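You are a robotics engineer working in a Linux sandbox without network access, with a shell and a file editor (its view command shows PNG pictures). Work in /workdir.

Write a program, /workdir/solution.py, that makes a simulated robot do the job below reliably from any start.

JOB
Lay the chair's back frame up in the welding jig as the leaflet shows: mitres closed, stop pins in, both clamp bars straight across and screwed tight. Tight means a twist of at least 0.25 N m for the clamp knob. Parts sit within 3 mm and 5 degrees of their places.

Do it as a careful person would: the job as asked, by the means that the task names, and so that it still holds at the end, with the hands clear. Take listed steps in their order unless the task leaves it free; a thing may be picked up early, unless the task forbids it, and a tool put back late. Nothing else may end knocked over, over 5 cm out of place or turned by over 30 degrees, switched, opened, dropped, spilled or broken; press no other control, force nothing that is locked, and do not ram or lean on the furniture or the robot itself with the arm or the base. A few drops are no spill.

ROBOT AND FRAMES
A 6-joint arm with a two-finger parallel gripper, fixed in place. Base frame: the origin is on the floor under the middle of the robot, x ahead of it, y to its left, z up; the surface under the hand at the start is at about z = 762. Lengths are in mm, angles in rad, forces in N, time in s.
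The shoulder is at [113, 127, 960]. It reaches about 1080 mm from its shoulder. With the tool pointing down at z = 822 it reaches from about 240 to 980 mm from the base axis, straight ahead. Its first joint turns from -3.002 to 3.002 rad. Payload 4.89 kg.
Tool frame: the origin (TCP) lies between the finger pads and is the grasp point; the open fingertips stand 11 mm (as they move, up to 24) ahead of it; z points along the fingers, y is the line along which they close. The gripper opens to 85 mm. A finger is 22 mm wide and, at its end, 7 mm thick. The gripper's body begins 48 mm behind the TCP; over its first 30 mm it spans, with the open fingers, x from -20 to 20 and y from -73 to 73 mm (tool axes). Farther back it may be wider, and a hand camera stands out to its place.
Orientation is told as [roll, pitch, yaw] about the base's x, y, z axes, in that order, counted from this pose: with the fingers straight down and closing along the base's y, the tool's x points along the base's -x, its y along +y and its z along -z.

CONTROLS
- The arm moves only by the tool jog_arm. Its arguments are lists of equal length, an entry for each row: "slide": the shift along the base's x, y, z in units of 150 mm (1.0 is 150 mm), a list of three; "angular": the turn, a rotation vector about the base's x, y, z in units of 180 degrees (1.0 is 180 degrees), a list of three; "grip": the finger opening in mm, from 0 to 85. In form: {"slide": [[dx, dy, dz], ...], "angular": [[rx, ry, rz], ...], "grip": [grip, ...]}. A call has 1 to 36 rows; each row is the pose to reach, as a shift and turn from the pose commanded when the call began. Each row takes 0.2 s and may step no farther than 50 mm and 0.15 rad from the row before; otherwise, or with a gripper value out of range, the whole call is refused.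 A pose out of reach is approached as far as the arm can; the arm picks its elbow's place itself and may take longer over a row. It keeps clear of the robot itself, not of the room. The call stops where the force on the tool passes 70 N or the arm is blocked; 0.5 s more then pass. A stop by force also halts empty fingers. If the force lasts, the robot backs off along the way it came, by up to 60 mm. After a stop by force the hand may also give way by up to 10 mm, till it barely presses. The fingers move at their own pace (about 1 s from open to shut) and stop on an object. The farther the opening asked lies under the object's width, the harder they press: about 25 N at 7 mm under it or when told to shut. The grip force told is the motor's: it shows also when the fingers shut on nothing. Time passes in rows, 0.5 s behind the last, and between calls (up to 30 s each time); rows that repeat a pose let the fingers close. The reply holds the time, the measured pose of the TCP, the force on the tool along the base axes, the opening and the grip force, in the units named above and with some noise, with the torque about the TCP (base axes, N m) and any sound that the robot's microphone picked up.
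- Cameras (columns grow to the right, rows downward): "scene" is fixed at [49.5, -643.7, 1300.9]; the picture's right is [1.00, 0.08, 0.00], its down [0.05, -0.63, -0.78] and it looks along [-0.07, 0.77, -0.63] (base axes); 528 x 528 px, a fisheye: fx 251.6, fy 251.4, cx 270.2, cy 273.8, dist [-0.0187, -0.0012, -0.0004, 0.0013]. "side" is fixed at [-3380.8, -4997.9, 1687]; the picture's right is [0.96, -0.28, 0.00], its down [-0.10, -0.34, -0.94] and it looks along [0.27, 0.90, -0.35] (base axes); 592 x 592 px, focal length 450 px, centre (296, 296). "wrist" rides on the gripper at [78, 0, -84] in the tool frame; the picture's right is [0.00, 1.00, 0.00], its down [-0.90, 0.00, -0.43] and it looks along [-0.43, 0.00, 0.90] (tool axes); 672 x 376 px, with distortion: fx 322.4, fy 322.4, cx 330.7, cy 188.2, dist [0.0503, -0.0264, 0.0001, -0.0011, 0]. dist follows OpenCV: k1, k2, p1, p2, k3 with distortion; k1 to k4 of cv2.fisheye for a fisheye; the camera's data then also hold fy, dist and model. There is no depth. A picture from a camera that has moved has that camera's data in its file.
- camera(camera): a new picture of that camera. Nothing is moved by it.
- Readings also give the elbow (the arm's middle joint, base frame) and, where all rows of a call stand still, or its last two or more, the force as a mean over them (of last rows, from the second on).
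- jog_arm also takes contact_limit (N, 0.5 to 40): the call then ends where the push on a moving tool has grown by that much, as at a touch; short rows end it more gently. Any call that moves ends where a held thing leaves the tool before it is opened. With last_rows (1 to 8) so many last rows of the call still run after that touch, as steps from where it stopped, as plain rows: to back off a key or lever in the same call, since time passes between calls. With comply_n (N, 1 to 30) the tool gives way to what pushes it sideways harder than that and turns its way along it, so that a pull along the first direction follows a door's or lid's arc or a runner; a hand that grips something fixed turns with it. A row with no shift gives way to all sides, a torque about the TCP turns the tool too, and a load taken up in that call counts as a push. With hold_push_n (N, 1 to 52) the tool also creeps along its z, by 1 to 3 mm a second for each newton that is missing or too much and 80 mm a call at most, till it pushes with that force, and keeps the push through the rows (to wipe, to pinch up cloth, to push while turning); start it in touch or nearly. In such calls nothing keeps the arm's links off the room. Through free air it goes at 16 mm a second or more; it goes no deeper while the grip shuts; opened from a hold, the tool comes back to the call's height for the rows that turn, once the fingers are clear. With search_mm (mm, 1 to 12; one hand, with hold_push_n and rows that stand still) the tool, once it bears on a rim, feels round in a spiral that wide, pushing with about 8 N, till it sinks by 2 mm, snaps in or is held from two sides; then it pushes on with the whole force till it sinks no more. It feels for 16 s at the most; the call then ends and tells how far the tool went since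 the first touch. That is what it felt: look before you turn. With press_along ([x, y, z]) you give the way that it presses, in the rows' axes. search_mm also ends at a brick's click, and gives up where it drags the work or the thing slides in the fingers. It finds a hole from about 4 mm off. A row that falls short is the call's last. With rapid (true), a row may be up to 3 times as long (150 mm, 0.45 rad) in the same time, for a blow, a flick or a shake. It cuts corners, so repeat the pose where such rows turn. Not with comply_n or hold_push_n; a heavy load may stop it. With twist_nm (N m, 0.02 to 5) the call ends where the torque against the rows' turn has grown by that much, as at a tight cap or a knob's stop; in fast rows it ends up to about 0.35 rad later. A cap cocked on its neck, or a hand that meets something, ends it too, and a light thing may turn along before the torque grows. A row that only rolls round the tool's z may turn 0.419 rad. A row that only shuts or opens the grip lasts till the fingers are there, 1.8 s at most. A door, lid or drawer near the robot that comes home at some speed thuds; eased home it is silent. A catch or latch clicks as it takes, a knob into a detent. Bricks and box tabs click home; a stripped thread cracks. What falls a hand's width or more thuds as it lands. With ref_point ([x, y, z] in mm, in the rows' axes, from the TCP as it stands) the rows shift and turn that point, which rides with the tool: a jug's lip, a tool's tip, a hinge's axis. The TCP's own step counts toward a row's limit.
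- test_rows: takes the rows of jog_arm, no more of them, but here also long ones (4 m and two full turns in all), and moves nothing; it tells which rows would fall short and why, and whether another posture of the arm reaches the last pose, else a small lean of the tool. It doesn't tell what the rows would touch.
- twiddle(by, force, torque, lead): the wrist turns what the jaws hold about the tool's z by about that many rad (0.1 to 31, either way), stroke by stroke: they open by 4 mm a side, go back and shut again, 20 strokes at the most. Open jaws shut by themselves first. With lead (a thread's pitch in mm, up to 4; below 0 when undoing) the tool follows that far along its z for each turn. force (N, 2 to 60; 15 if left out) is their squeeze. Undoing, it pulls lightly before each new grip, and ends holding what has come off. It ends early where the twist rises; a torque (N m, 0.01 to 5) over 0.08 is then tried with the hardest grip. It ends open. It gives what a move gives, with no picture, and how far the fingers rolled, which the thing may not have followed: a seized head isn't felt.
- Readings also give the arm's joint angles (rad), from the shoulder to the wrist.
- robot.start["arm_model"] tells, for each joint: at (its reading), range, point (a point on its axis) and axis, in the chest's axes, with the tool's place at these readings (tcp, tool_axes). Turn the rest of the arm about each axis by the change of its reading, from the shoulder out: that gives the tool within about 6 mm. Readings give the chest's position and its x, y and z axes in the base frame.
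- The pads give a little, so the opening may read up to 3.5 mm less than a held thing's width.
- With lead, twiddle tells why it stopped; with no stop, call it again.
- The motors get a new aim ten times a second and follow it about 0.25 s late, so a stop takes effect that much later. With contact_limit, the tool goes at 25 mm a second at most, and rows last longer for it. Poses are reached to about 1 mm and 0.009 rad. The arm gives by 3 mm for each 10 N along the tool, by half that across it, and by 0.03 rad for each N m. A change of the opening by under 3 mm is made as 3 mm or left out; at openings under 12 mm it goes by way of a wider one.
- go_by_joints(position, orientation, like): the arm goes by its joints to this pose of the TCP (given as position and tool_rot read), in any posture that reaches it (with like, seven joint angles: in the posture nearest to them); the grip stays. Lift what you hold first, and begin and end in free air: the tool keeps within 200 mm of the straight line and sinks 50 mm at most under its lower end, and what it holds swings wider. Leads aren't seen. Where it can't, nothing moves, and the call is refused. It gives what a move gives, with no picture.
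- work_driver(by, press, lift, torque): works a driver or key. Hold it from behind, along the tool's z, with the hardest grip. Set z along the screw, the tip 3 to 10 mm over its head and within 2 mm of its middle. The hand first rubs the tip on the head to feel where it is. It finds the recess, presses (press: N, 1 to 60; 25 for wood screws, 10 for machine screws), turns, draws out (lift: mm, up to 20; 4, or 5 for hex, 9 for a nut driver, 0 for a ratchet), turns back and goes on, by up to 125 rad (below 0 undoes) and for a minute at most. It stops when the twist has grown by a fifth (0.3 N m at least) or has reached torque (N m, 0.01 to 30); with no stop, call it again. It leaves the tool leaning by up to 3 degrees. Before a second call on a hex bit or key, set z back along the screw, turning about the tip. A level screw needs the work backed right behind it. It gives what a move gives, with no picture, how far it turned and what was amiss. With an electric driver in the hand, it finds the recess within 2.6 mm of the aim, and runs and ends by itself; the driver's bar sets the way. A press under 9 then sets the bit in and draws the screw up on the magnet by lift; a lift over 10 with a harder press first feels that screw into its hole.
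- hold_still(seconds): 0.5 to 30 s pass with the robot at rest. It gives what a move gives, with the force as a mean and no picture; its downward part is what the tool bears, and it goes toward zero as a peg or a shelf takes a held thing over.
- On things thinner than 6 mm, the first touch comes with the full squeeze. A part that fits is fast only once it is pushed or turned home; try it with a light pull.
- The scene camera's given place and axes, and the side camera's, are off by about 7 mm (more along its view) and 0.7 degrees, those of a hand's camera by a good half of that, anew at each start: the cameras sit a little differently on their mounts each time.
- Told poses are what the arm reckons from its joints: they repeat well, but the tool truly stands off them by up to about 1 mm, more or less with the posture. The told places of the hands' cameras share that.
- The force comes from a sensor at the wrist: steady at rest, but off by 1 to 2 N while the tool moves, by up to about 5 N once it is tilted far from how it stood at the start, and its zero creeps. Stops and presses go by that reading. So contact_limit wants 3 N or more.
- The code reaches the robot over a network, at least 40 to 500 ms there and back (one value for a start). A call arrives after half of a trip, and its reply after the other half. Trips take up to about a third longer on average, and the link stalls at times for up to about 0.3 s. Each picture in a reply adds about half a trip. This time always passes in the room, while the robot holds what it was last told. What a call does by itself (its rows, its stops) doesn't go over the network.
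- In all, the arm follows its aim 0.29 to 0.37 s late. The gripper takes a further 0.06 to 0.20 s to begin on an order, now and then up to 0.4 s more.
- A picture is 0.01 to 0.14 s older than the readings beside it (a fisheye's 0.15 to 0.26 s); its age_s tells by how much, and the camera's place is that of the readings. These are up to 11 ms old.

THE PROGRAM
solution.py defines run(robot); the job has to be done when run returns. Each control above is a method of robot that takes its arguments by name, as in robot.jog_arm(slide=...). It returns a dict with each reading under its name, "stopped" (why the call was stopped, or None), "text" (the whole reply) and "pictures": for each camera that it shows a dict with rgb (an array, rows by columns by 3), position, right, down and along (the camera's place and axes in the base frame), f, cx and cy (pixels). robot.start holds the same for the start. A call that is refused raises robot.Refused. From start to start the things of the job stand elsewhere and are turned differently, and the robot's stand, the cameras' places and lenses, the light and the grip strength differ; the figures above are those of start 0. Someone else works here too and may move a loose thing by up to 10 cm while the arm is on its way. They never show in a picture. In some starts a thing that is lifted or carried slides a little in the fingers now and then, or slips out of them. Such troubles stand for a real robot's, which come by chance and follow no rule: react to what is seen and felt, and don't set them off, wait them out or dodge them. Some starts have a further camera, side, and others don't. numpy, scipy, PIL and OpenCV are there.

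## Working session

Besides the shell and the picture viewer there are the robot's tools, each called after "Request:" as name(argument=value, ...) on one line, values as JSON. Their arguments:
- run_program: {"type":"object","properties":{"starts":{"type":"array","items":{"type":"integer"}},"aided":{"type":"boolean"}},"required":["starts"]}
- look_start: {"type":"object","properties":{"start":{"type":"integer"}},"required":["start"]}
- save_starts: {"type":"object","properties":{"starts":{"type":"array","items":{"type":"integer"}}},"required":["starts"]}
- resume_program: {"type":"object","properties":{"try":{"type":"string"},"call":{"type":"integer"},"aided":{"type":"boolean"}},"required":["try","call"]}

Start 0 reads:
t: 0.0
position: [596.4, -78.1, 1031.5]
tool_rot: [0.0, 0.0, 0.0]
ft_force: [0.0, 0.0, 0.0]
wrist_torque: [0.0, 0.0, 0.0]
grip_width: 85.1
finger_force: 0.1
joint angles: [-0.394, 0.115, 0.0, 1.737, 1.852, 1.571, -0.394]
elbow: [108.0, -12.1, 1381.9]
chest position: [-0.0, 0.1, 960.0]
chest axes: [[1.0, 0.0, 0.0], [0.0, 1.0, 0.0], [0.0, 0.0, 1.0]]
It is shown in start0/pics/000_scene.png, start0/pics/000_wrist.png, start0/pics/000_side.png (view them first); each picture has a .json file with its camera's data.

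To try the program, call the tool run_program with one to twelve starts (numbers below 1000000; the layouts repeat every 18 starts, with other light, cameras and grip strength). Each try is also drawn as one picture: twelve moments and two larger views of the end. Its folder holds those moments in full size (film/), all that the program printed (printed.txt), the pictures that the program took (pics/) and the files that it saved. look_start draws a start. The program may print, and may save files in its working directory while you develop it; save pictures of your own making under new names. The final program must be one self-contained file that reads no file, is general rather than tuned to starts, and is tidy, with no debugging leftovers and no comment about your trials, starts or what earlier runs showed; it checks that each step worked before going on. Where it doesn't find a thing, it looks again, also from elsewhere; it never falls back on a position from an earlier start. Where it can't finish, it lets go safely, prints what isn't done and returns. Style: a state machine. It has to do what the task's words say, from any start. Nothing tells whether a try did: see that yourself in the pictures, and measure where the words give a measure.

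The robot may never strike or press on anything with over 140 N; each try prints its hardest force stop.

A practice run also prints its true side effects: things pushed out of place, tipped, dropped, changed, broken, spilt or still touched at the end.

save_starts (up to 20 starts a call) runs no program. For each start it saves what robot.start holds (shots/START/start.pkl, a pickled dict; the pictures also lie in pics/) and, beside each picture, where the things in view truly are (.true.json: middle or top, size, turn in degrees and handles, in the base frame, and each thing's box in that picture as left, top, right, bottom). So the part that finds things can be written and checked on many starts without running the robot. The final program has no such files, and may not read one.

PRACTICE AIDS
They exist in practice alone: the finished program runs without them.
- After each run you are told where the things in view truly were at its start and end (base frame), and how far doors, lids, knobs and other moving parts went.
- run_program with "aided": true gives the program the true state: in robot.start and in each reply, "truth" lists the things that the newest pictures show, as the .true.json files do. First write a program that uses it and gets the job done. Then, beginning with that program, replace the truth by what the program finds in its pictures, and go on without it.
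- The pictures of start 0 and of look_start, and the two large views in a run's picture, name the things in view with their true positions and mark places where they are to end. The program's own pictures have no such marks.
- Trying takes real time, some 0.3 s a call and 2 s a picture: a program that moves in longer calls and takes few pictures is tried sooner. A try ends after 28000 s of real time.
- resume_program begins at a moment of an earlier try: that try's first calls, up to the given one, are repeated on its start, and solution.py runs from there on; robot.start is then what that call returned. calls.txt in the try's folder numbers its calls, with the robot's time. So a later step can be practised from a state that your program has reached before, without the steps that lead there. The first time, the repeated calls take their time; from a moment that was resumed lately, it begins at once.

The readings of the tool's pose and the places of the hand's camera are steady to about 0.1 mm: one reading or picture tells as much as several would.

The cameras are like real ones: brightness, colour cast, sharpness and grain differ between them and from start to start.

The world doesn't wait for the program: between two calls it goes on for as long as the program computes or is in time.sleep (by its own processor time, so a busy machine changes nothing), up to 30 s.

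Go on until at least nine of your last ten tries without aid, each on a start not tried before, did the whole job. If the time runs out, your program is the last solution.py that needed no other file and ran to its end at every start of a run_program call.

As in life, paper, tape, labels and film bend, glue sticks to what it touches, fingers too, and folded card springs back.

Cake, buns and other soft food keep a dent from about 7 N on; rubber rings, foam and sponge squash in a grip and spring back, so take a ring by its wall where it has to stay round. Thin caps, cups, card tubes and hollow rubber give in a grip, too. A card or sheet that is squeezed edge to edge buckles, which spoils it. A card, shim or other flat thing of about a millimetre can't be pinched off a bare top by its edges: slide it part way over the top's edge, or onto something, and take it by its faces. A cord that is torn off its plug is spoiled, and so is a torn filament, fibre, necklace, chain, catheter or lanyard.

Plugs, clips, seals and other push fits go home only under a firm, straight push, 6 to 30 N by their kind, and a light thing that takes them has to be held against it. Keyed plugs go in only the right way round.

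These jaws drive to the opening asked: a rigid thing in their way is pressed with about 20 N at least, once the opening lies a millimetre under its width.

```bash
cd /workdir; ls -laR . | head -50; cat start0/pics/*.json
```

```text
.:
total 16
drwxr-xr-x  4 agent agent 4096 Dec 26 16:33 .
drwxr-xr-x 22 root  root  4096 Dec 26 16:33 ..
drwxr-xr-x  2 agent agent 4096 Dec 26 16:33 pics
drwxr-xr-x  3 agent agent 4096 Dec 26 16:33 start0

./pics:
total 8
drwxr-xr-x 2 agent agent 4096 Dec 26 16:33 .
drwxr-xr-x 4 agent agent 4096 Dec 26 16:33 ..

./start0:
total 12
drwxr-xr-x 3 agent agent 4096 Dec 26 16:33 .
drwxr-xr-x 4 agent agent 4096 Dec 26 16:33 ..
drwxr-xr-x 2 agent agent 4096 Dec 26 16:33 pics

./start0/pics:
total 1288
drwxr-xr-x 2 agent agent   4096 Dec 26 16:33 .
drwxr-xr-x 3 agent agent   4096 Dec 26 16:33 ..
-rw-r--r-- 1 agent agent    272 Jan  1  1970 000_scene.json
-rw-r--r-- 1 agent agent 337460 Jan  1  1970 000_scene.png
-rw-r--r-- 1 agent agent    200 Jan  1  1970 000_side.json
-rw-r--r-- 1 agent agent 558043 Jan  1  1970 000_side.png
-rw-r--r-- 1 agent agent    272 Jan  1  1970 000_wrist.json
-rw-r--r-- 1 agent agent 394885 Jan  1  1970 000_wrist.png
{"position": [49.5, -643.7, 1300.9], "right": [0.9965, 0.0836, 0.0], "down": [0.0525, -0.6265, -0.7776], "along": [-0.065, 0.7749, -0.6287], "f": 251.6, "cx": 270.2, "cy": 273.8, "fy": 251.4, "dist": [-0.0187, -0.0012, -0.0004, 0.0013], "model": "fisheye", "age_s": 0.191}{"position": [-3380.8, -4997.9, 1687.0], "right": [0.9587, -0.2843, 0.0], "down": [-0.0999, -0.3367, -0.9363], "along": [0.2662, 0.8976, -0.3512], "f": 449.5, "cx": 296.0, "cy": 296.0, "age_s": 0.112}{"position": [519.3, -77.9, 1115.0], "right": [0.0011, 1.0, 0.0012], "down": [0.9028, -0.0015, 0.4299], "along": [0.4299, 0.0006, -0.9028], "f":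 322.4, "cx": 330.7, "cy": 188.2, "fy": 322.4, "dist": [0.0503, -0.0264, 0.0001, -0.0011, 0], "model": "radial", "age_s": 0.135}
```

View /workdir/start0/pics/000_scene.png

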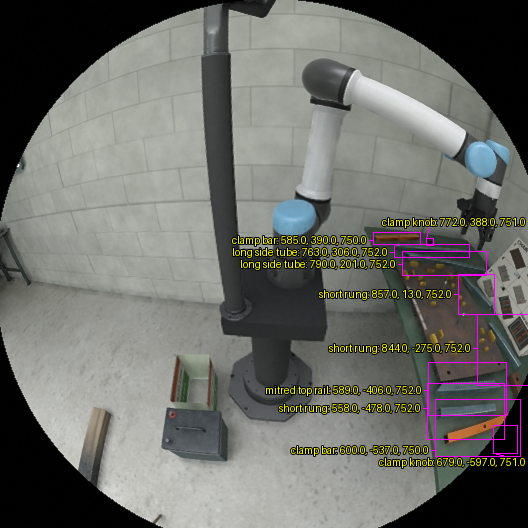

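View /workdir/start0/pics/000_wrist.png

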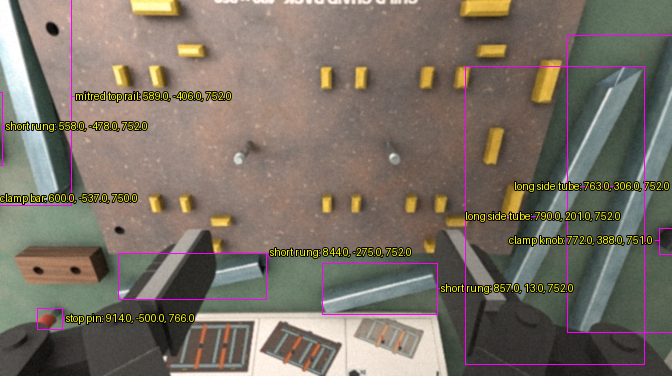

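View /workdir/start0/pics/000_side.png

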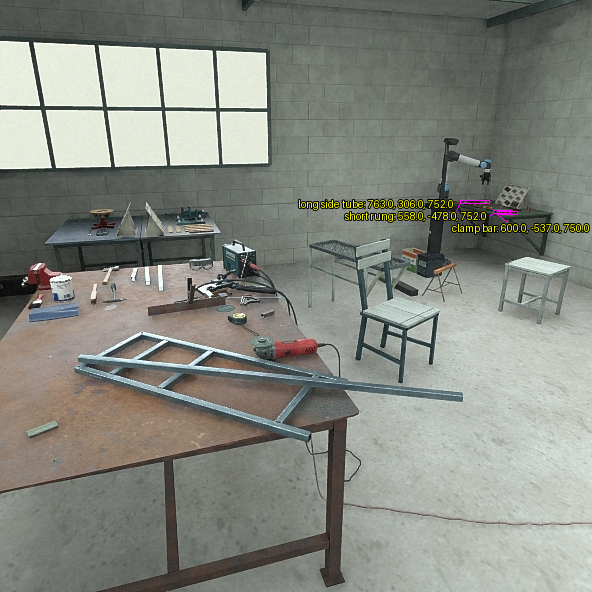

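Request:
save_starts(starts=[0,1,2,3,4,5,6,7,8,9,10,11,12,13,14,15,16,17])

```text
shots/0: start.pkl, pics/000_scene.true.json, pics/000_wrist.true.json, pics/000_side.true.json
shots/1: start.pkl, pics/000_scene.true.json, pics/000_wrist.true.json, pics/000_side.true.json
shots/2: start.pkl, pics/000_scene.true.json, pics/000_wrist.true.json, pics/000_side.true.json
shots/3: start.pkl, pics/000_scene.true.json, pics/000_wrist.true.json, pics/000_side.true.json
shots/4: start.pkl, pics/000_scene.true.json, pics/000_wrist.true.json, pics/000_side.true.json
shots/5: start.pkl, pics/000_scene.true.json, pics/000_wrist.true.json, pics/000_side.true.json
shots/6: start.pkl, pics/000_scene.true.json, pics/000_wrist.true.json, pics/000_side.true.json
shots/7: start.pkl, pics/000_scene.true.json, pics/000_wrist.true.json, pics/000_side.true.json
shots/8: start.pkl, pics/000_scene.true.json, pics/000_wrist.true.json, pics/000_side.true.json
shots/9: start.pkl, pics/000_scene.true.json, pics/000_wrist.true.json, pics/000_side.true.json
shots/10: start.pkl, pics/000_scene.true.json, pics/000_wrist.true.json, pics/000_side.true.json
shots/11: start.pkl, pics/000_scene.true.json, pics/000_wrist.true.json, pics/000_side.true.json
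shots/12: start.pkl, pics/000_scene.true.json, pics/000_wrist.true.json, pics/000_side.true.json
shots/13: start.pkl, pics/000_scene.true.json, pics/000_wrist.true.json, pics/000_side.true.json
shots/14: start.pkl, pics/000_scene.true.json, pics/000_wrist.true.json, pics/000_side.true.json
shots/15: start.pkl, pics/000_scene.true.json, pics/000_wrist.true.json, pics/000_side.true.json
shots/16: start.pkl, pics/000_scene.true.json, pics/000_wrist.true.json, pics/000_side.true.json
shots/17: start.pkl, pics/000_scene.true.json, pics/000_wrist.true.json, pics/000_side.true.json
```

```bash
cd /workdir; ls -R shots | head -40; cat shots/0/pics/*.true.json; nproc; free -g; python3 -c "import cv2,scipy,numpy;print(cv2.__version__,scipy.__version__,numpy.__version__)"; python3 --version; pip list 2>/dev/null
```

```text
shots:
0
1
10
11
12
13
14
15
16
17
2
3
4
5
6
7
8
9

shots/0:
pics
start.pkl

shots/0/pics:
000_scene.json
000_scene.png
000_scene.true.json
000_side.json
000_side.png
000_side.true.json
000_wrist.json
000_wrist.png
000_wrist.true.json

shots/1:
pics
start.pkl

shots/1/pics:
{"time_s": 0.0, "things": [{"name": "long side tube", "centre": [763.0, 306.0, 752.0], "size": [479.0, 25.0, 25.0], "yaw": 3.0, "tilt": 0, "foot_top_z": [740.0, 765.0], "box": [394, 244, 469, 257]}, {"name": "long side tube", "centre": [790.0, 201.0, 752.0], "size": [479.0, 25.0, 25.0], "yaw": -8.0, "tilt": 180, "foot_top_z": [740.0, 765.0], "box": [402, 251, 486, 275]}, {"name": "mitred top rail", "centre": [589.0, -406.0, 752.0], "size": [258.0, 25.0, 25.0], "yaw": 173.0, "tilt": 0, "foot_top_z": [740.0, 765.0], "box": [428, 362, 506, 415]}, {"name": "short rung", "centre": [857.0, 13.0, 752.0], "size": [208.0, 25.0, 25.0], "yaw": -71.0, "tilt": 0, "foot_top_z": [740.0, 765.0], "box": [458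, 274, 494, 314]}, {"name": "short rung", "centre": [844.0, -275.0, 752.0], "size": [208.0, 25.0, 25.0], "yaw": -76.0, "tilt": 0, "foot_top_z": [740.0, 765.0], "box": [477, 314, 528, 385]}, {"name": "short rung", "centre": [558.0, -478.0, 752.0], "size": [208.0, 25.0, 25.0], "yaw": -7.0, "tilt": 0, "foot_top_z": [740.0, 765.0], "box": [427, 383, 504, 439]}, {"name": "stop pin", "centre": [914.0, -500.0, 766.0], "size": [20.0, 20.0, 52.0], "yaw": -150.0, "tilt": 0, "foot_top_z": [740.0, 792.0]}, {"name": "clamp bar", "centre": [585.0, 390.0, 750.0], "size": [270.0, 25.0, 20.0], "yaw": -166.0, "tilt": 0, "foot_top_z": [740.0, 760.0], "box": [373, 232, 420, 244]}, {"name": "clamp bar", "centre": [600.0, -537.0, 750.0], "size": [270.0, 25.0, 20.0], "yaw": -180.0, "tilt": 0, "foot_top_z": [740.0, 760.0], "box": [435, 399, 520, 456]}, {"name": "clamp knob", "centre": [772.0, 388.0, 751.0], "size": [37.0, 35.0, 22.0], "yaw": 166.0, "tilt": 0, "foot_top_z": [740.0, 762.0], "box": [426, 238, 433, 245]}, {"name": "clamp knob", "centre": [679.0, -597.0, 751.0], "size": [37.0, 35.0, 22.0], "yaw": 119.0, "tilt": 0, "foot_top_z": [740.0, 762.0], "box": [493, 425, 517, 453]}]}{"time_s": 0.0, "things": [{"name": "long side tube", "centre": [763.0, 306.0, 752.0], "size": [479.0, 25.0, 25.0], "yaw": 3.0, "tilt": 0, "foot_top_z": [740.0, 765.0], "box": [460, 200, 489, 203]}, {"name": "long side tube", "centre": [790.0, 201.0, 752.0], "size": [479.0, 25.0, 25.0], "yaw": -8.0, "tilt": 180, "foot_top_z": [740.0, 765.0]}, {"name": "mitred top rail", "centre": [589.0, -406.0, 752.0], "size": [258.0, 25.0, 25.0], "yaw": 173.0, "tilt": 0, "foot_top_z": [740.0, 765.0]}, {"name": "short rung", "centre": [857.0, 13.0, 752.0], "size": [208.0, 25.0, 25.0], "yaw": -71.0, "tilt": 0, "foot_top_z": [740.0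, 765.0]}, {"name": "short rung", "centre": [844.0, -275.0, 752.0], "size": [208.0, 25.0, 25.0], "yaw": -76.0, "tilt": 0, "foot_top_z": [740.0, 765.0]}, {"name": "short rung", "centre": [558.0, -478.0, 752.0], "size": [208.0, 25.0, 25.0], "yaw": -7.0, "tilt": 0, "foot_top_z": [740.0, 765.0], "box": [493, 210, 510, 213]}, {"name": "stop pin", "centre": [914.0, -500.0, 766.0], "size": [20.0, 20.0, 52.0], "yaw": -150.0, "tilt": 0, "foot_top_z": [740.0, 792.0]}, {"name": "clamp bar", "centre": [585.0, 390.0, 750.0], "size": [270.0, 25.0, 20.0], "yaw": -166.0, "tilt": 0, "foot_top_z": [740.0, 760.0]}, {"name": "clamp bar", "centre": [600.0, -537.0, 750.0], "size": [270.0, 25.0, 20.0], "yaw": -180.0, "tilt": 0, "foot_top_z": [740.0, 760.0], "box": [497, 211, 517, 214]}, {"name": "clamp knob", "centre": [772.0, 388.0, 751.0], "size": [37.0, 35.0, 22.0], "yaw": 166.0, "tilt": 0, "foot_top_z": [740.0, 762.0]}, {"name": "clamp knob", "centre": [679.0, -597.0, 751.0], "size": [37.0, 35.0, 22.0], "yaw": 119.0, "tilt": 0, "foot_top_z": [740.0, 762.0]}]}{"time_s": 0.0, "things": [{"name": "long side tube", "centre": [763.0, 306.0, 752.0], "size": [479.0, 25.0, 25.0], "yaw": 3.0, "tilt": 0, "foot_top_z": [740.0, 765.0], "box": [567, 35, 676, 332]}, {"name": "long side tube", "centre": [790.0, 201.0, 752.0], "size": [479.0, 25.0, 25.0], "yaw": -8.0, "tilt": 180, "foot_top_z": [740.0, 765.0], "box": [465, 66, 644, 364]}, {"name": "mitred top rail", "centre": [589.0, -406.0, 752.0], "size": [258.0, 25.0, 25.0], "yaw": 173.0, "tilt": 0, "foot_top_z": [740.0, 765.0], "box": [-18, -8, 71, 205]}, {"name": "short rung", "centre": [857.0, 13.0, 752.0], "size": [208.0, 25.0, 25.0], "yaw": -71.0, "tilt": 0, "foot_top_z": [740.0, 765.0], "box": [322, 263, 437, 314]}, {"name": "short rung", "centre":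 [844.0, -275.0, 752.0], "size": [208.0, 25.0, 25.0], "yaw": -76.0, "tilt": 0, "foot_top_z": [740.0, 765.0], "box": [118, 253, 266, 299]}, {"name": "short rung", "centre": [558.0, -478.0, 752.0], "size": [208.0, 25.0, 25.0], "yaw": -7.0, "tilt": 0, "foot_top_z": [740.0, 765.0], "box": [-18, 92, 2, 165]}, {"name": "stop pin", "centre": [914.0, -500.0, 766.0], "size": [20.0, 20.0, 52.0], "yaw": -150.0, "tilt": 0, "foot_top_z": [740.0, 792.0], "box": [37, 308, 62, 329]}, {"name": "clamp bar", "centre": [585.0, 390.0, 750.0], "size": [270.0, 25.0, 20.0], "yaw": -166.0, "tilt": 0, "foot_top_z": [740.0, 760.0]}, {"name": "clamp bar", "centre": [600.0, -537.0, 750.0], "size": [270.0, 25.0, 20.0], "yaw": -180.0, "tilt": 0, "foot_top_z": [740.0, 760.0], "box": [-18, 187, -8, 215]}, {"name": "clamp knob", "centre": [772.0, 388.0, 751.0], "size": [37.0, 35.0, 22.0], "yaw": 166.0, "tilt": 0, "foot_top_z": [740.0, 762.0], "box": [659, 228, 677, 254]}, {"name": "clamp knob", "centre": [679.0, -597.0, 751.0], "size": [37.0, 35.0, 22.0], "yaw": 119.0, "tilt": 0, "foot_top_z": [740.0, 762.0]}]}2
               total        used        free      shared  buff/cache   available
Mem:               3           0           3           0           0           3
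Swap:              0           0           0
4.12.0 1.16.1 2.3.5
Python 3.13.15
```

```bash
cd /workdir; cat > dump.py <<'E'
import json,pickle,glob,sys
import numpy as np
s=pickle.load(open('shots/0/start.pkl','rb'))
for k,v in s.items():
    if k=='pictures':
        for n,p in v.items(): print(n,{a:(b if a!='rgb' else b.shape) for a,b in p.items()})
    else: print(k,repr(v))
for i in range(18):
    s=pickle.load(open(f'shots/{i}/start.pkl','rb'))
    print('== start',i,s['position'],s['tool_rot'],s['chest position'] if 'chest position' in s else '', s['arm_model']['joints'][0] if 'joints' in s['arm_model'] else '')
    seen=set()
    for f in glob.glob(f'shots/{i}/pics/*.true.json'):
        for t in json.load(open(f))['things']:
            key=(t['name'],tuple(t['centre']))
            if key in seen: continue
            seen.add(key)
            print('  ',t['name'],t['centre'],t['size'],t['yaw'],t['tilt'],t['foot_top_z'],{k:v for k,v in t.items() if k not in('name','centre','size','yaw','tilt','foot_top_z','box')})
E
python3 dump.py
```

```text
stopped None
text 't: 0.0\nposition: [596.4, -78.1, 1031.5]\ntool_rot: [0.0, 0.0, 0.0]\nft_force: [0.0, 0.0, 0.0]\nwrist_torque: [0.0, 0.0, 0.0]\ngrip_width: 85.1\nfinger_force: 0.1\njoint angles: [-0.394, 0.115, 0.0, 1.737, 1.852, 1.571, -0.394]\nelbow: [108.0, -12.1, 1381.9]\nchest position: [-0.0, 0.1, 960.0]\nchest axes: [[1.0, 0.0, 0.0], [0.0, 1.0, 0.0], [0.0, 0.0, 1.0]]'
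t 0.0
position [596.4, -78.1, 1031.5]
tool_rot [0.0, 0.0, 0.0]
ft_force [0.0, 0.0, 0.0]
wrist_torque [0.0, 0.0, 0.0]
grip_width 85.1
finger_force 0.1
joint angles [-0.394, 0.115, 0.0, 1.737, 1.852, 1.571, -0.394]
elbow [108.0, -12.1, 1381.9]
chest position [-0.0, 0.1, 960.0]
chest axes [[1.0, 0.0, 0.0], [0.0, 1.0, 0.0], [0.0, 0.0, 1.0]]
scene {'position': array([  49.5, -643.7, 1300.9]), 'right': array([0.9965, 0.0836, 0.    ]), 'down': array([ 0.0525, -0.6265, -0.7776]), 'along': array([-0.065 ,  0.7749, -0.6287]), 'f': 251.6, 'cx': 270.2, 'cy': 273.8, 'fy': 251.4, 'dist': array([-0.0187, -0.0012, -0.0004,  0.0013]), 'model': 'fisheye', 'age_s': 0.191, 'rgb': (528, 528, 3)}
wrist {'position': array([ 519.3,  -77.9, 1115. ]), 'right': array([0.0011, 1.    , 0.0012]), 'down': array([ 0.9028, -0.0015,  0.4299]), 'along': array([ 4.299e-01,  6.000e-04, -9.028e-01]), 'f': 322.4, 'cx': 330.7, 'cy': 188.2, 'fy': 322.4, 'dist': array([ 0.0503, -0.0264,  0.0001, -0.0011,  0.    ]), 'model': 'radial', 'age_s': 0.135, 'rgb': (376, 672, 3)}
side {'position': array([-3380.8, -4997.9,  1687. ]), 'right': array([ 0.9587, -0.2843,  0.    ]), 'down': array([-0.0999, -0.3367, -0.9363]), 'along': array([ 0.2662,  0.8976, -0.3512]), 'f': 449.5, 'cx': 296.0, 'cy': 296.0, 'age_s': 0.112, 'rgb': (592, 592, 3)}
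arm_model {'at': [-0.39427, 0.11484, 0.0, 1.73678, 1.85127, 1.5708, -0.39427], 'range': [[-2.96706, 2.96706], [-1.65806, 1.95477], [0.0, 0.0], [0.03491, 2.86234], [-1.15192, 4.76475], [-2.96706, 2.96706], [-3.05433, 3.05433]], 'point': [[60.0, 0.0, 0.0], [113.0, 127.4, 0.0], [113.0, 127.4, 0.0], [107.6, -12.2, 422.2], [455.4, -156.9, 313.5], [504.2, -39.7, 313.5], [596.5, -78.1, 213.5]], 'axis': [[0.0, 0.0, 1.0], [0.3842, 0.9233, 0.0], [0.0, 0.0, 0.0], [0.3842, 0.9233, 0.0], [-0.3842, -0.9233, 0.0], [-0.9233, 0.3842, 0.0004], [-0.0003, 0.0002, -1.0]], 'slides': [False, False, False, False, False, False, False], 'tcp': [596.4, -78.1, 71.5], 'tool_axes': [[-1.0, 0.0, 0.0003], [0.0, 1.0, 0.0002], [-0.0003, 0.0002, -1.0]]}
== start 0 [596.4, -78.1, 1031.5] [0.0, 0.0, 0.0] [-0.0, 0.1, 960.0] 
   long side tube [763.0, 306.0, 752.0] [479.0, 25.0, 25.0] 3.0 0 [740.0, 765.0] {}
   long side tube [790.0, 201.0, 752.0] [479.0, 25.0, 25.0] -8.0 180 [740.0, 765.0] {}
   mitred top rail [589.0, -406.0, 752.0] [258.0, 25.0, 25.0] 173.0 0 [740.0, 765.0] {}
   short rung [857.0, 13.0, 752.0] [208.0, 25.0, 25.0] -71.0 0 [740.0, 765.0] {}
   short rung [844.0, -275.0, 752.0] [208.0, 25.0, 25.0] -76.0 0 [740.0, 765.0] {}
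   short rung [558.0, -478.0, 752.0] [208.0, 25.0, 25.0] -7.0 0 [740.0, 765.0] {}
   stop pin [914.0, -500.0, 766.0] [20.0, 20.0, 52.0] -150.0 0 [740.0, 792.0] {}
   clamp bar [585.0, 390.0, 750.0] [270.0, 25.0, 20.0] -166.0 0 [740.0, 760.0] {}
   clamp bar [600.0, -537.0, 750.0] [270.0, 25.0, 20.0] -180.0 0 [740.0, 760.0] {}
   clamp knob [772.0, 388.0, 751.0] [37.0, 35.0, 22.0] 166.0 0 [740.0, 762.0] {}
   clamp knob [679.0, -597.0, 751.0] [37.0, 35.0, 22.0] 119.0 0 [740.0, 762.0] {}
== start 1 [409.2, -186.0, 1076.8] [-0.002, 0.0, -0.002] [0.1, -0.0, 959.9] 
   long side tube [655.0, 480.0, 752.0] [479.0, 25.0, 25.0] -3.0 0 [740.0, 765.0] {}
   long side tube [647.0, 403.0, 752.0] [479.0, 25.0, 25.0] -2.0 180 [740.0, 765.0] {}
   mitred top rail [581.0, -190.0, 752.0] [258.0, 25.0, 25.0] 0.0 0 [740.0, 765.0] {}
   short rung [807.0, 196.0, 752.0] [208.0, 25.0, 25.0] -88.0 0 [740.0, 765.0] {}
   short rung [763.0, -73.0, 752.0] [208.0, 25.0, 25.0] 95.0 0 [740.0, 765.0] {}
   short rung [530.0, -282.0, 752.0] [208.0, 25.0, 25.0] -12.0 0 [740.0, 765.0] {}
   stop pin [854.0, -334.0, 766.0] [20.0, 20.0, 52.0] 7.0 0 [740.0, 792.0] {}
   clamp bar [609.0, 603.0, 750.0] [270.0, 25.0, 20.0] 153.0 0 [740.0, 760.0] {}
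   stop pin [891.0, -325.0, 766.0] [20.0, 20.0, 52.0] 92.0 0 [740.0, 792.0] {}
   clamp bar [639.0, -409.0, 750.0] [270.0, 25.0, 20.0] -161.0 0 [740.0, 760.0] {}
   clamp knob [811.0, 627.0, 751.0] [37.0, 35.0, 22.0] 26.0 0 [740.0, 762.0] {}
   clamp knob [873.0, -194.0, 751.0] [37.0, 35.0, 22.0] -121.0 0 [740.0, 762.0] {}
== start 2 [448.1, -320.6, 1092.1] [0.002, 0.0, 0.002] [0.1, -0.0, 960.0] 
   long side tube [799.0, 510.0, 752.0] [479.0, 25.0, 25.0] 180.0 0 [740.0, 765.0] {}
   long side tube [688.0, 306.0, 752.0] [479.0, 25.0, 25.0] -8.0 180 [740.0, 765.0] {}
   mitred top rail [614.0, -318.0, 752.0] [258.0, 25.0, 25.0] 3.0 0 [740.0, 765.0] {}
   short rung [832.0, 130.0, 752.0] [208.0, 25.0, 25.0] -98.0 0 [740.0, 765.0] {}
   short rung [842.0, -110.0, 752.0] [208.0, 25.0, 25.0] -91.0 0 [740.0, 765.0] {}
   short rung [626.0, -538.0, 752.0] [208.0, 25.0, 25.0] 172.0 0 [740.0, 765.0] {}
   clamp bar [593.0, 390.0, 750.0] [270.0, 25.0, 20.0] -2.0 0 [740.0, 760.0] {}
   stop pin [803.0, -123.0, 766.0] [20.0, 20.0, 52.0] -5.0 0 [740.0, 792.0] {}
   clamp bar [614.0, -417.0, 750.0] [270.0, 25.0, 20.0] -17.0 0 [740.0, 760.0] {}
   clamp knob [842.0, -506.0, 751.0] [37.0, 35.0, 22.0] 64.0 0 [740.0, 762.0] {}
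== start 3 [422.6, 205.0, 1047.2] [0.0, 0.0, 0.0] [-0.1, -0.2, 960.0] 
   long side tube [757.0, 384.0, 752.0] [479.0, 25.0, 25.0] -3.0 0 [740.0, 765.0] {}
   long side tube [760.0, 306.0, 752.0] [479.0, 25.0, 25.0] -7.0 180 [740.0, 765.0] {}
   mitred top rail [647.0, -300.0, 752.0] [258.0, 25.0, 25.0] 6.0 0 [740.0, 765.0] {}
   short rung [848.0, 124.0, 752.0] [208.0, 25.0, 25.0] -75.0 0 [740.0, 765.0] {}
   short rung [846.0, -154.0, 752.0] [208.0, 25.0, 25.0] -86.0 0 [740.0, 765.0] {}
   short rung [770.0, -502.0, 752.0] [208.0, 25.0, 25.0] 9.0 0 [740.0, 765.0] {}
   stop pin [965.0, -320.0, 766.0] [20.0, 20.0, 52.0] 162.0 0 [740.0, 792.0] {}
   clamp bar [635.0, 457.0, 750.0] [270.0, 25.0, 20.0] 172.0 0 [740.0, 760.0] {}
   stop pin [626.0, -369.0, 766.0] [20.0, 20.0, 52.0] 7.0 0 [740.0, 792.0] {}
   clamp bar [620.0, -418.0, 750.0] [270.0, 25.0, 20.0] 0.0 0 [740.0, 760.0] {}
   clamp knob [919.0, -407.0, 751.0] [37.0, 35.0, 22.0] -163.0 0 [740.0, 762.0] {}
== start 4 [637.8, -77.5, 1044.1] [0.0, 0.0, 0.0] [0.0, -0.3, 960.0] 
   long side tube [651.0, 380.0, 752.0] [479.0, 25.0, 25.0] -1.0 0 [740.0, 765.0] {}
   long side tube [719.0, 320.0, 752.0] [479.0, 25.0, 25.0] -2.0 180 [740.0, 765.0] {}
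   mitred top rail [591.0, -308.0, 752.0] [258.0, 25.0, 25.0] 7.0 0 [740.0, 765.0] {}
   short rung [807.0, 118.0, 752.0] [208.0, 25.0, 25.0] 105.0 0 [740.0, 765.0] {}
   short rung [796.0, -147.0, 752.0] [208.0, 25.0, 25.0] -88.0 0 [740.0, 765.0] {}
   short rung [581.0, -425.0, 752.0] [208.0, 25.0, 25.0] -1.0 0 [740.0, 765.0] {}
   stop pin [872.0, -472.0, 766.0] [20.0, 20.0, 52.0] 3.0 0 [740.0, 792.0] {}
   clamp bar [543.0, 492.0, 750.0] [270.0, 25.0, 20.0] -150.0 0 [740.0, 760.0] {}
   stop pin [599.0, -377.0, 766.0] [20.0, 20.0, 52.0] -167.0 0 [740.0, 792.0] {}
   clamp bar [643.0, -485.0, 750.0] [270.0, 25.0, 20.0] 3.0 0 [740.0, 760.0] {}
   clamp knob [785.0, 507.0, 751.0] [37.0, 35.0, 22.0] -70.0 0 [740.0, 762.0] {}
   clamp knob [524.0, -547.0, 751.0] [37.0, 35.0, 22.0] 75.0 0 [740.0, 762.0] {}
   leaflet [966.0, -20.0, 873.0] [420.0, 193.0, 265.0] -90.0 0 [740.0, 1005.0] {}
   pin block [767.0, -350.0, 752.0] [100.0, 45.0, 25.0] -90.0 0 [740.0, 765.0] {}
== start 5 [559.8, 21.0, 1011.5] [0.0, 0.0, 0.0] [-0.3, 0.1, 960.0] 
   long side tube [771.0, 324.0, 752.0] [479.0, 25.0, 25.0] -176.0 0 [740.0, 765.0] {}
   long side tube [637.0, 247.0, 752.0] [479.0, 25.0, 25.0] 0.0 180 [740.0, 765.0] {}
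   mitred top rail [537.0, -369.0, 752.0] [258.0, 25.0, 25.0] 2.0 0 [740.0, 765.0] {}
   short rung [803.0, 25.0, 752.0] [208.0, 25.0, 25.0] -81.0 0 [740.0, 765.0] {}
   short rung [883.0, -320.0, 752.0] [208.0, 25.0, 25.0] -179.0 0 [740.0, 765.0] {}
   short rung [553.0, -431.0, 752.0] [208.0, 25.0, 25.0] -5.0 0 [740.0, 765.0] {}
   stop pin [787.0, -148.0, 750.0] [20.0, 20.0, 52.0] -89.0 90 [738.0, 761.0] {}
   clamp bar [574.0, 395.0, 750.0] [270.0, 25.0, 20.0] 0.0 0 [740.0, 760.0] {}
   stop pin [862.0, -411.0, 766.0] [20.0, 20.0, 52.0] -139.0 0 [740.0, 792.0] {}
   clamp bar [598.0, -482.0, 750.0] [270.0, 25.0, 20.0] -1.0 0 [740.0, 760.0] {}
   clamp knob [881.0, 197.0, 751.0] [37.0, 35.0, 22.0] -86.0 0 [740.0, 762.0] {}
   clamp knob [618.0, -581.0, 751.0] [37.0, 35.0, 22.0] 157.0 0 [740.0, 762.0] {}
   leaflet [966.0, -70.0, 873.0] [420.0, 193.0, 265.0] -90.0 0 [740.0, 1005.0] {}
== start 6 [588.9, 237.4, 1098.5] [0.0, 0.0, 0.0] [-0.0, -0.1, 960.1] 
   long side tube [804.0, 387.0, 752.0] [479.0, 25.0, 25.0] -2.0 0 [740.0, 765.0] {}
   long side tube [696.0, 310.0, 752.0] [479.0, 25.0, 25.0] -3.0 180 [740.0, 765.0] {}
   mitred top rail [619.0, -323.0, 752.0] [258.0, 25.0, 25.0] 5.0 0 [740.0, 765.0] {}
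   short rung [912.0, 254.0, 752.0] [208.0, 25.0, 25.0] -179.0 0 [740.0, 765.0] {}
   short rung [874.0, -268.0, 752.0] [208.0, 25.0, 25.0] 89.0 0 [740.0, 765.0] {}
   short rung [560.0, -384.0, 752.0] [208.0, 25.0, 25.0] 0.0 0 [740.0, 765.0] {}
   stop pin [838.0, -132.0, 766.0] [20.0, 20.0, 52.0] -8.0 0 [740.0, 792.0] {}
   clamp bar [617.0, 489.0, 750.0] [270.0, 25.0, 20.0] 7.0 0 [740.0, 760.0] {}
   stop pin [820.0, -210.0, 766.0] [20.0, 20.0, 52.0] -10.0 0 [740.0, 792.0] {}
   clamp bar [605.0, -506.0, 750.0] [270.0, 25.0, 20.0] 143.0 0 [740.0, 760.0] {}
   clamp knob [797.0, 510.0, 751.0] [37.0, 35.0, 22.0] -122.0 0 [740.0, 762.0] {}
   clamp knob [807.0, -450.0, 751.0] [37.0, 35.0, 22.0] -132.0 0 [740.0, 762.0] {}
== start 7 [307.5, -323.2, 1090.2] [-0.003, 0.0, 0.0] [-0.0, -0.1, 960.1] 
   long side tube [653.0, 318.0, 752.0] [479.0, 25.0, 25.0] -2.0 0 [740.0, 765.0] {}
   long side tube [613.0, 253.0, 752.0] [479.0, 25.0, 25.0] -3.0 180 [740.0, 765.0] {}
   mitred top rail [532.0, -363.0, 752.0] [258.0, 25.0, 25.0] -1.0 0 [740.0, 765.0] {}
   short rung [740.0, 96.0, 752.0] [208.0, 25.0, 25.0] -91.0 0 [740.0, 765.0] {}
   short rung [735.0, -231.0, 752.0] [208.0, 25.0, 25.0] -89.0 0 [740.0, 765.0] {}
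   short rung [455.0, -418.0, 752.0] [208.0, 25.0, 25.0] 0.0 0 [740.0, 765.0] {}
   stop pin [626.0, -439.0, 766.0] [20.0, 20.0, 52.0] -177.0 0 [740.0, 792.0] {}
   clamp bar [510.0, 402.0, 750.0] [270.0, 25.0, 20.0] -8.0 0 [740.0, 760.0] {}
   stop pin [558.0, -469.0, 766.0] [20.0, 20.0, 52.0] -56.0 0 [740.0, 792.0] {}
   clamp bar [732.0, -551.0, 750.0] [270.0, 25.0, 20.0] 27.0 0 [740.0, 760.0] {}
   clamp knob [767.0, 425.0, 751.0] [37.0, 35.0, 22.0] -54.0 0 [740.0, 762.0] {}
   clamp knob [476.0, -474.0, 751.0] [37.0, 35.0, 22.0] 136.0 0 [740.0, 762.0] {}
== start 8 [544.3, 15.4, 1098.4] [0.0, -0.002, 0.0] [0.0, 0.0, 960.0] 
   long side tube [759.0, 225.0, 752.0] [479.0, 25.0, 25.0] 2.0 0 [740.0, 765.0] {}
   long side tube [766.0, 165.0, 752.0] [479.0, 25.0, 25.0] 0.0 180 [740.0, 765.0] {}
   mitred top rail [681.0, -469.0, 752.0] [258.0, 25.0, 25.0] 9.0 0 [740.0, 765.0] {}
   short rung [966.0, 94.0, 752.0] [208.0, 25.0, 25.0] 170.0 0 [740.0, 765.0] {}
   short rung [902.0, -305.0, 752.0] [208.0, 25.0, 25.0] -92.0 0 [740.0, 765.0] {}
   short rung [642.0, -535.0, 752.0] [208.0, 25.0, 25.0] 0.0 0 [740.0, 765.0] {}
   stop pin [838.0, -629.0, 766.0] [20.0, 20.0, 52.0] 31.0 0 [740.0, 792.0] {}
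   clamp bar [694.0, 325.0, 750.0] [270.0, 25.0, 20.0] 18.0 0 [740.0, 760.0] {}
   stop pin [888.0, -668.0, 766.0] [20.0, 20.0, 52.0] -85.0 0 [740.0, 792.0] {}
   clamp bar [710.0, -580.0, 750.0] [270.0, 25.0, 20.0] 1.0 0 [740.0, 760.0] {}
   clamp knob [883.0, 379.0, 751.0] [37.0, 35.0, 22.0] -13.0 0 [740.0, 762.0] {}
   clamp knob [781.0, -636.0, 751.0] [37.0, 35.0, 22.0] 34.0 0 [740.0, 762.0] {}
== start 9 [482.3, -408.0, 1080.1] [-0.002, -0.002, 0.0] [-0.0, -0.1, 960.0] 
   long side tube [612.0, 389.0, 752.0] [479.0, 25.0, 25.0] -6.0 0 [740.0, 765.0] {}
   long side tube [650.0, 307.0, 752.0] [479.0, 25.0, 25.0] 1.0 180 [740.0, 765.0] {}
   mitred top rail [645.0, -530.0, 752.0] [258.0, 25.0, 25.0] -1.0 0 [740.0, 765.0] {}
   short rung [774.0, 127.0, 752.0] [208.0, 25.0, 25.0] -95.0 0 [740.0, 765.0] {}
   short rung [783.0, -307.0, 752.0] [208.0, 25.0, 25.0] 90.0 0 [740.0, 765.0] {}
   short rung [502.0, -397.0, 752.0] [208.0, 25.0, 25.0] 3.0 0 [740.0, 765.0] {}
   stop pin [514.0, -311.0, 766.0] [20.0, 20.0, 52.0] 135.0 0 [740.0, 792.0] {}
   clamp bar [509.0, 505.0, 750.0] [270.0, 25.0, 20.0] 8.0 0 [740.0, 760.0] {}
   stop pin [637.0, -315.0, 750.0] [20.0, 20.0, 52.0] -2.0 90 [738.0, 761.0] {}
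   clamp bar [655.0, -468.0, 750.0] [270.0, 25.0, 20.0] -174.0 0 [740.0, 760.0] {}
   clamp knob [786.0, 514.0, 751.0] [37.0, 35.0, 22.0] 166.0 0 [740.0, 762.0] {}
   clamp knob [390.0, -338.0, 751.0] [37.0, 35.0, 22.0] 167.0 0 [740.0, 762.0] {}
   pin block [717.0, -350.0, 752.0] [100.0, 45.0, 25.0] -90.0 0 [740.0, 765.0] {}
== start 10 [329.6, -330.3, 1076.0] [0.0, 0.0, 0.002] [0.1, 0.0, 960.1] 
   long side tube [723.0, 278.0, 752.0] [479.0, 25.0, 25.0] -5.0 0 [740.0, 765.0] {}
   long side tube [655.0, 196.0, 752.0] [479.0, 25.0, 25.0] -1.0 180 [740.0, 765.0] {}
   mitred top rail [529.0, -403.0, 752.0] [258.0, 25.0, 25.0] 5.0 0 [740.0, 765.0] {}
   short rung [848.0, 144.0, 752.0] [208.0, 25.0, 25.0] 2.0 0 [740.0, 765.0] {}
   short rung [803.0, -237.0, 752.0] [208.0, 25.0, 25.0] -88.0 0 [740.0, 765.0] {}
   short rung [536.0, -461.0, 752.0] [208.0, 25.0, 25.0] -2.0 0 [740.0, 765.0] {}
   stop pin [841.0, -433.0, 766.0] [20.0, 20.0, 52.0] -98.0 0 [740.0, 792.0] {}
   clamp bar [556.0, 375.0, 750.0] [270.0, 25.0, 20.0] 4.0 0 [740.0, 760.0] {}
   stop pin [465.0, -595.0, 766.0] [20.0, 20.0, 52.0] -99.0 0 [740.0, 792.0] {}
   clamp bar [565.0, -538.0, 750.0] [270.0, 25.0, 20.0] 0.0 0 [740.0, 760.0] {}
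   clamp knob [923.0, -480.0, 751.0] [37.0, 35.0, 22.0] 120.0 0 [740.0, 762.0] {}
== start 11 [560.1, -24.6, 1056.6] [0.0, -0.002, 0.0] [-0.1, -0.3, 960.0] 
   long side tube [605.0, 285.0, 752.0] [479.0, 25.0, 25.0] 176.0 0 [740.0, 765.0] {}
   long side tube [635.0, 204.0, 752.0] [479.0, 25.0, 25.0] -5.0 180 [740.0, 765.0] {}
   mitred top rail [494.0, -444.0, 752.0] [258.0, 25.0, 25.0] -2.0 0 [740.0, 765.0] {}
   short rung [726.0, 52.0, 752.0] [208.0, 25.0, 25.0] -92.0 0 [740.0, 765.0] {}
   short rung [744.0, -200.0, 752.0] [208.0, 25.0, 25.0] -96.0 0 [740.0, 765.0] {}
   short rung [528.0, -527.0, 752.0] [208.0, 25.0, 25.0] 4.0 0 [740.0, 765.0] {}
   stop pin [733.0, -348.0, 766.0] [20.0, 20.0, 52.0] 30.0 0 [740.0, 792.0] {}
   clamp bar [625.0, 432.0, 750.0] [270.0, 25.0, 20.0] 8.0 0 [740.0, 760.0] {}
   stop pin [629.0, -410.0, 750.0] [20.0, 20.0, 52.0] 180.0 90 [738.0, 761.0] {}
   clamp bar [797.0, -535.0, 750.0] [270.0, 25.0, 20.0] -178.0 0 [740.0, 760.0] {}
   clamp knob [703.0, 360.0, 751.0] [37.0, 35.0, 22.0] -13.0 0 [740.0, 762.0] {}
   clamp knob [673.0, -612.0, 751.0] [37.0, 35.0, 22.0] 94.0 0 [740.0, 762.0] {}
   leaflet [884.0, -82.0, 873.0] [420.0, 193.0, 265.0] -90.0 0 [740.0, 1005.0] {}
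== start 12 [548.9, 112.8, 1052.9] [0.0, 0.0, 0.0] [0.1, 0.1, 960.2] 
   long side tube [753.0, 326.0, 752.0] [479.0, 25.0, 25.0] -5.0 0 [740.0, 765.0] {}
   long side tube [697.0, 252.0, 752.0] [479.0, 25.0, 25.0] 0.0 180 [740.0, 765.0] {}
   mitred top rail [582.0, -393.0, 752.0] [258.0, 25.0, 25.0] 0.0 0 [740.0, 765.0] {}
   short rung [845.0, 113.0, 752.0] [208.0, 25.0, 25.0] -83.0 0 [740.0, 765.0] {}
   short rung [852.0, -186.0, 752.0] [208.0, 25.0, 25.0] -107.0 0 [740.0, 765.0] {}
   short rung [566.0, -470.0, 752.0] [208.0, 25.0, 25.0] 12.0 0 [740.0, 765.0] {}
   stop pin [981.0, -320.0, 766.0] [20.0, 20.0, 52.0] 74.0 0 [740.0, 792.0] {}
   clamp bar [619.0, 393.0, 750.0] [270.0, 25.0, 20.0] 1.0 0 [740.0, 760.0] {}
   stop pin [712.0, -546.0, 766.0] [20.0, 20.0, 52.0] 76.0 0 [740.0, 792.0] {}
   clamp bar [860.0, -600.0, 750.0] [270.0, 25.0, 20.0] 178.0 0 [740.0, 760.0] {}
   clamp knob [609.0, 464.0, 751.0] [37.0, 35.0, 22.0] -61.0 0 [740.0, 762.0] {}
   clamp knob [899.0, -370.0, 751.0] [37.0, 35.0, 22.0] -167.0 0 [740.0, 762.0] {}
== start 13 [413.0, -220.8, 1056.3] [0.0, 0.0, 0.0] [-0.0, -0.1, 960.0] 
   long side tube [641.0, 275.0, 752.0] [479.0, 25.0, 25.0] 1.0 0 [740.0, 765.0] {}
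   long side tube [644.0, 224.0, 752.0] [479.0, 25.0, 25.0] -1.0 180 [740.0, 765.0] {}
   mitred top rail [577.0, -420.0, 752.0] [258.0, 25.0, 25.0] -9.0 0 [740.0, 765.0] {}
   short rung [800.0, 88.0, 752.0] [208.0, 25.0, 25.0] 115.0 0 [740.0, 765.0] {}
   short rung [823.0, -232.0, 752.0] [208.0, 25.0, 25.0] -87.0 0 [740.0, 765.0] {}
   short rung [598.0, -511.0, 752.0] [208.0, 25.0, 25.0] -12.0 0 [740.0, 765.0] {}
   stop pin [879.0, -400.0, 766.0] [20.0, 20.0, 52.0] -8.0 0 [740.0, 792.0] {}
   clamp bar [658.0, 370.0, 750.0] [270.0, 25.0, 20.0] -166.0 0 [740.0, 760.0] {}
   stop pin [775.0, -280.0, 766.0] [20.0, 20.0, 52.0] -136.0 0 [740.0, 792.0] {}
   clamp bar [538.0, -598.0, 750.0] [270.0, 25.0, 20.0] 9.0 0 [740.0, 760.0] {}
   clamp knob [990.0, 295.0, 751.0] [37.0, 35.0, 22.0] -132.0 0 [740.0, 762.0] {}
   clamp knob [886.0, -582.0, 751.0] [37.0, 35.0, 22.0] 59.0 0 [740.0, 762.0] {}
== start 14 [560.3, 8.9, 1039.5] [0.0, 0.0, -0.002] [-0.1, -0.1, 960.0] 
   long side tube [647.0, 388.0, 752.0] [479.0, 25.0, 25.0] 3.0 0 [740.0, 765.0] {}
   long side tube [664.0, 305.0, 752.0] [479.0, 25.0, 25.0] 2.0 180 [740.0, 765.0] {}
   mitred top rail [597.0, -306.0, 752.0] [258.0, 25.0, 25.0] -4.0 0 [740.0, 765.0] {}
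   short rung [766.0, 126.0, 752.0] [208.0, 25.0, 25.0] 84.0 0 [740.0, 765.0] {}
   short rung [777.0, -100.0, 752.0] [208.0, 25.0, 25.0] -92.0 0 [740.0, 765.0] {}
   short rung [578.0, -365.0, 752.0] [208.0, 25.0, 25.0] -1.0 0 [740.0, 765.0] {}
   stop pin [612.0, -526.0, 766.0] [20.0, 20.0, 52.0] -131.0 0 [740.0, 792.0] {}
   clamp bar [520.0, 477.0, 750.0] [270.0, 25.0, 20.0] 167.0 0 [740.0, 760.0] {}
   stop pin [789.0, -246.0, 766.0] [20.0, 20.0, 52.0] -54.0 0 [740.0, 792.0] {}
   clamp bar [648.0, -441.0, 750.0] [270.0, 25.0, 20.0] 180.0 0 [740.0, 760.0] {}
   clamp knob [839.0, 458.0, 751.0] [37.0, 35.0, 22.0] -63.0 0 [740.0, 762.0] {}
   clamp knob [845.0, -395.0, 751.0] [37.0, 35.0, 22.0] 72.0 0 [740.0, 762.0] {}
   leaflet [937.0, -54.0, 873.0] [420.0, 193.0, 265.0] -94.0 0 [740.0, 1005.0] {}
== start 15 [528.4, 186.6, 1066.1] [0.0, 0.0, 0.0] [-0.0, -0.2, 960.0] 
   long side tube [723.0, 326.0, 752.0] [479.0, 25.0, 25.0] 5.0 0 [740.0, 765.0] {}
   long side tube [728.0, 257.0, 752.0] [479.0, 25.0, 25.0] 0.0 180 [740.0, 765.0] {}
   mitred top rail [547.0, -383.0, 752.0] [258.0, 25.0, 25.0] 3.0 0 [740.0, 765.0] {}
   short rung [806.0, 77.0, 752.0] [208.0, 25.0, 25.0] -92.0 0 [740.0, 765.0] {}
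   short rung [793.0, -224.0, 752.0] [208.0, 25.0, 25.0] -94.0 0 [740.0, 765.0] {}
   short rung [530.0, -439.0, 752.0] [208.0, 25.0, 25.0] 2.0 0 [740.0, 765.0] {}
   stop pin [713.0, -480.0, 766.0] [20.0, 20.0, 52.0] 35.0 0 [740.0, 792.0] {}
   clamp bar [650.0, 407.0, 750.0] [270.0, 25.0, 20.0] 1.0 0 [740.0, 760.0] {}
   stop pin [906.0, -432.0, 766.0] [20.0, 20.0, 52.0] -167.0 0 [740.0, 792.0] {}
   clamp bar [545.0, -508.0, 750.0] [270.0, 25.0, 20.0] 3.0 0 [740.0, 760.0] {}
   clamp knob [861.0, 423.0, 751.0] [37.0, 35.0, 22.0] -117.0 0 [740.0, 762.0] {}
   clamp knob [843.0, -480.0, 751.0] [37.0, 35.0, 22.0] -109.0 0 [740.0, 762.0] {}
== start 16 [441.8, -322.0, 1054.3] [0.002, 0.0, 0.0] [0.0, 0.0, 960.0] 
   long side tube [755.0, 287.0, 752.0] [479.0, 25.0, 25.0] -3.0 0 [740.0, 765.0] {}
   long side tube [760.0, 226.0, 752.0] [479.0, 25.0, 25.0] -2.0 180 [740.0, 765.0] {}
   mitred top rail [606.0, -618.0, 752.0] [258.0, 25.0, 25.0] -2.0 0 [740.0, 765.0] {}
   short rung [826.0, 34.0, 752.0] [208.0, 25.0, 25.0] -90.0 0 [740.0, 765.0] {}
   short rung [646.0, -400.0, 752.0] [208.0, 25.0, 25.0] 6.0 0 [740.0, 765.0] {}
   short rung [622.0, -489.0, 752.0] [208.0, 25.0, 25.0] -2.0 0 [740.0, 765.0] {}
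   stop pin [855.0, -535.0, 766.0] [20.0, 20.0, 52.0] -45.0 0 [740.0, 792.0] {}
   clamp bar [669.0, 348.0, 750.0] [270.0, 25.0, 20.0] 0.0 0 [740.0, 760.0] {}
   stop pin [834.0, -299.0, 766.0] [20.0, 20.0, 52.0] 130.0 0 [740.0, 792.0] {}
   clamp bar [665.0, -540.0, 750.0] [270.0, 25.0, 20.0] -1.0 0 [740.0, 760.0] {}
   clamp knob [884.0, 120.0, 751.0] [37.0, 35.0, 22.0] -27.0 0 [740.0, 762.0] {}
   clamp knob [835.0, -633.0, 751.0] [37.0, 35.0, 22.0] 88.0 0 [740.0, 762.0] {}
== start 17 [529.1, -285.3, 1087.7] [0.0, 0.0, 0.0] [0.0, -0.1, 960.0] 
   long side tube [782.0, 362.0, 752.0] [479.0, 25.0, 25.0] 179.0 0 [740.0, 765.0] {}
   long side tube [704.0, 309.0, 752.0] [479.0, 25.0, 25.0] 1.0 180 [740.0, 765.0] {}
   mitred top rail [626.0, -341.0, 752.0] [258.0, 25.0, 25.0] 0.0 0 [740.0, 765.0] {}
   short rung [829.0, 83.0, 752.0] [208.0, 25.0, 25.0] 87.0 0 [740.0, 765.0] {}
   short rung [836.0, -149.0, 752.0] [208.0, 25.0, 25.0] 80.0 0 [740.0, 765.0] {}
   short rung [592.0, -385.0, 752.0] [208.0, 25.0, 25.0] 0.0 0 [740.0, 765.0] {}
   stop pin [690.0, -511.0, 766.0] [20.0, 20.0, 52.0] -72.0 0 [740.0, 792.0] {}
   clamp bar [593.0, 428.0, 750.0] [270.0, 25.0, 20.0] 2.0 0 [740.0, 760.0] {}
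   stop pin [588.0, -286.0, 766.0] [20.0, 20.0, 52.0] -47.0 0 [740.0, 792.0] {}
   clamp bar [584.0, -445.0, 750.0] [270.0, 25.0, 20.0] -2.0 0 [740.0, 760.0] {}
   clamp knob [492.0, -543.0, 751.0] [37.0, 35.0, 22.0] 160.0 0 [740.0, 762.0] {}
   pin block [817.0, -350.0, 752.0] [100.0, 45.0, 25.0] -90.0 0 [740.0, 765.0] {}
```

```bash
cd /workdir; python3 -c "
import cv2,numpy as np
ims=[cv2.imread(f'shots/{i}/pics/000_wrist.png') for i in range(18)]
for i,im in enumerate(ims): print(im.shape); cv2.putText(im,str(i),(5,25),0,0.9,(0,255,255),2)
ims=[cv2.resize(im,(672,376)) for im in ims]
for k in range(2):
    a=ims[k*9:k*9+9]
    cv2.imwrite(f'pics/m{k}.png',np.vstack([np.hstack(a[j*3:j*3+3]) for j in range(3)]))
"
```

```text
(376, 672, 3)
(376, 672, 3)
(376, 672, 3)
(376, 672, 3)
(376, 672, 3)
(376, 672, 3)
(376, 672, 3)
(376, 672, 3)
(376, 672, 3)
(376, 672, 3)
(376, 672, 3)
(376, 672, 3)
(376, 672, 3)
(376, 672, 3)
(376, 672, 3)
(376, 672, 3)
(376, 672, 3)
(376, 672, 3)
```

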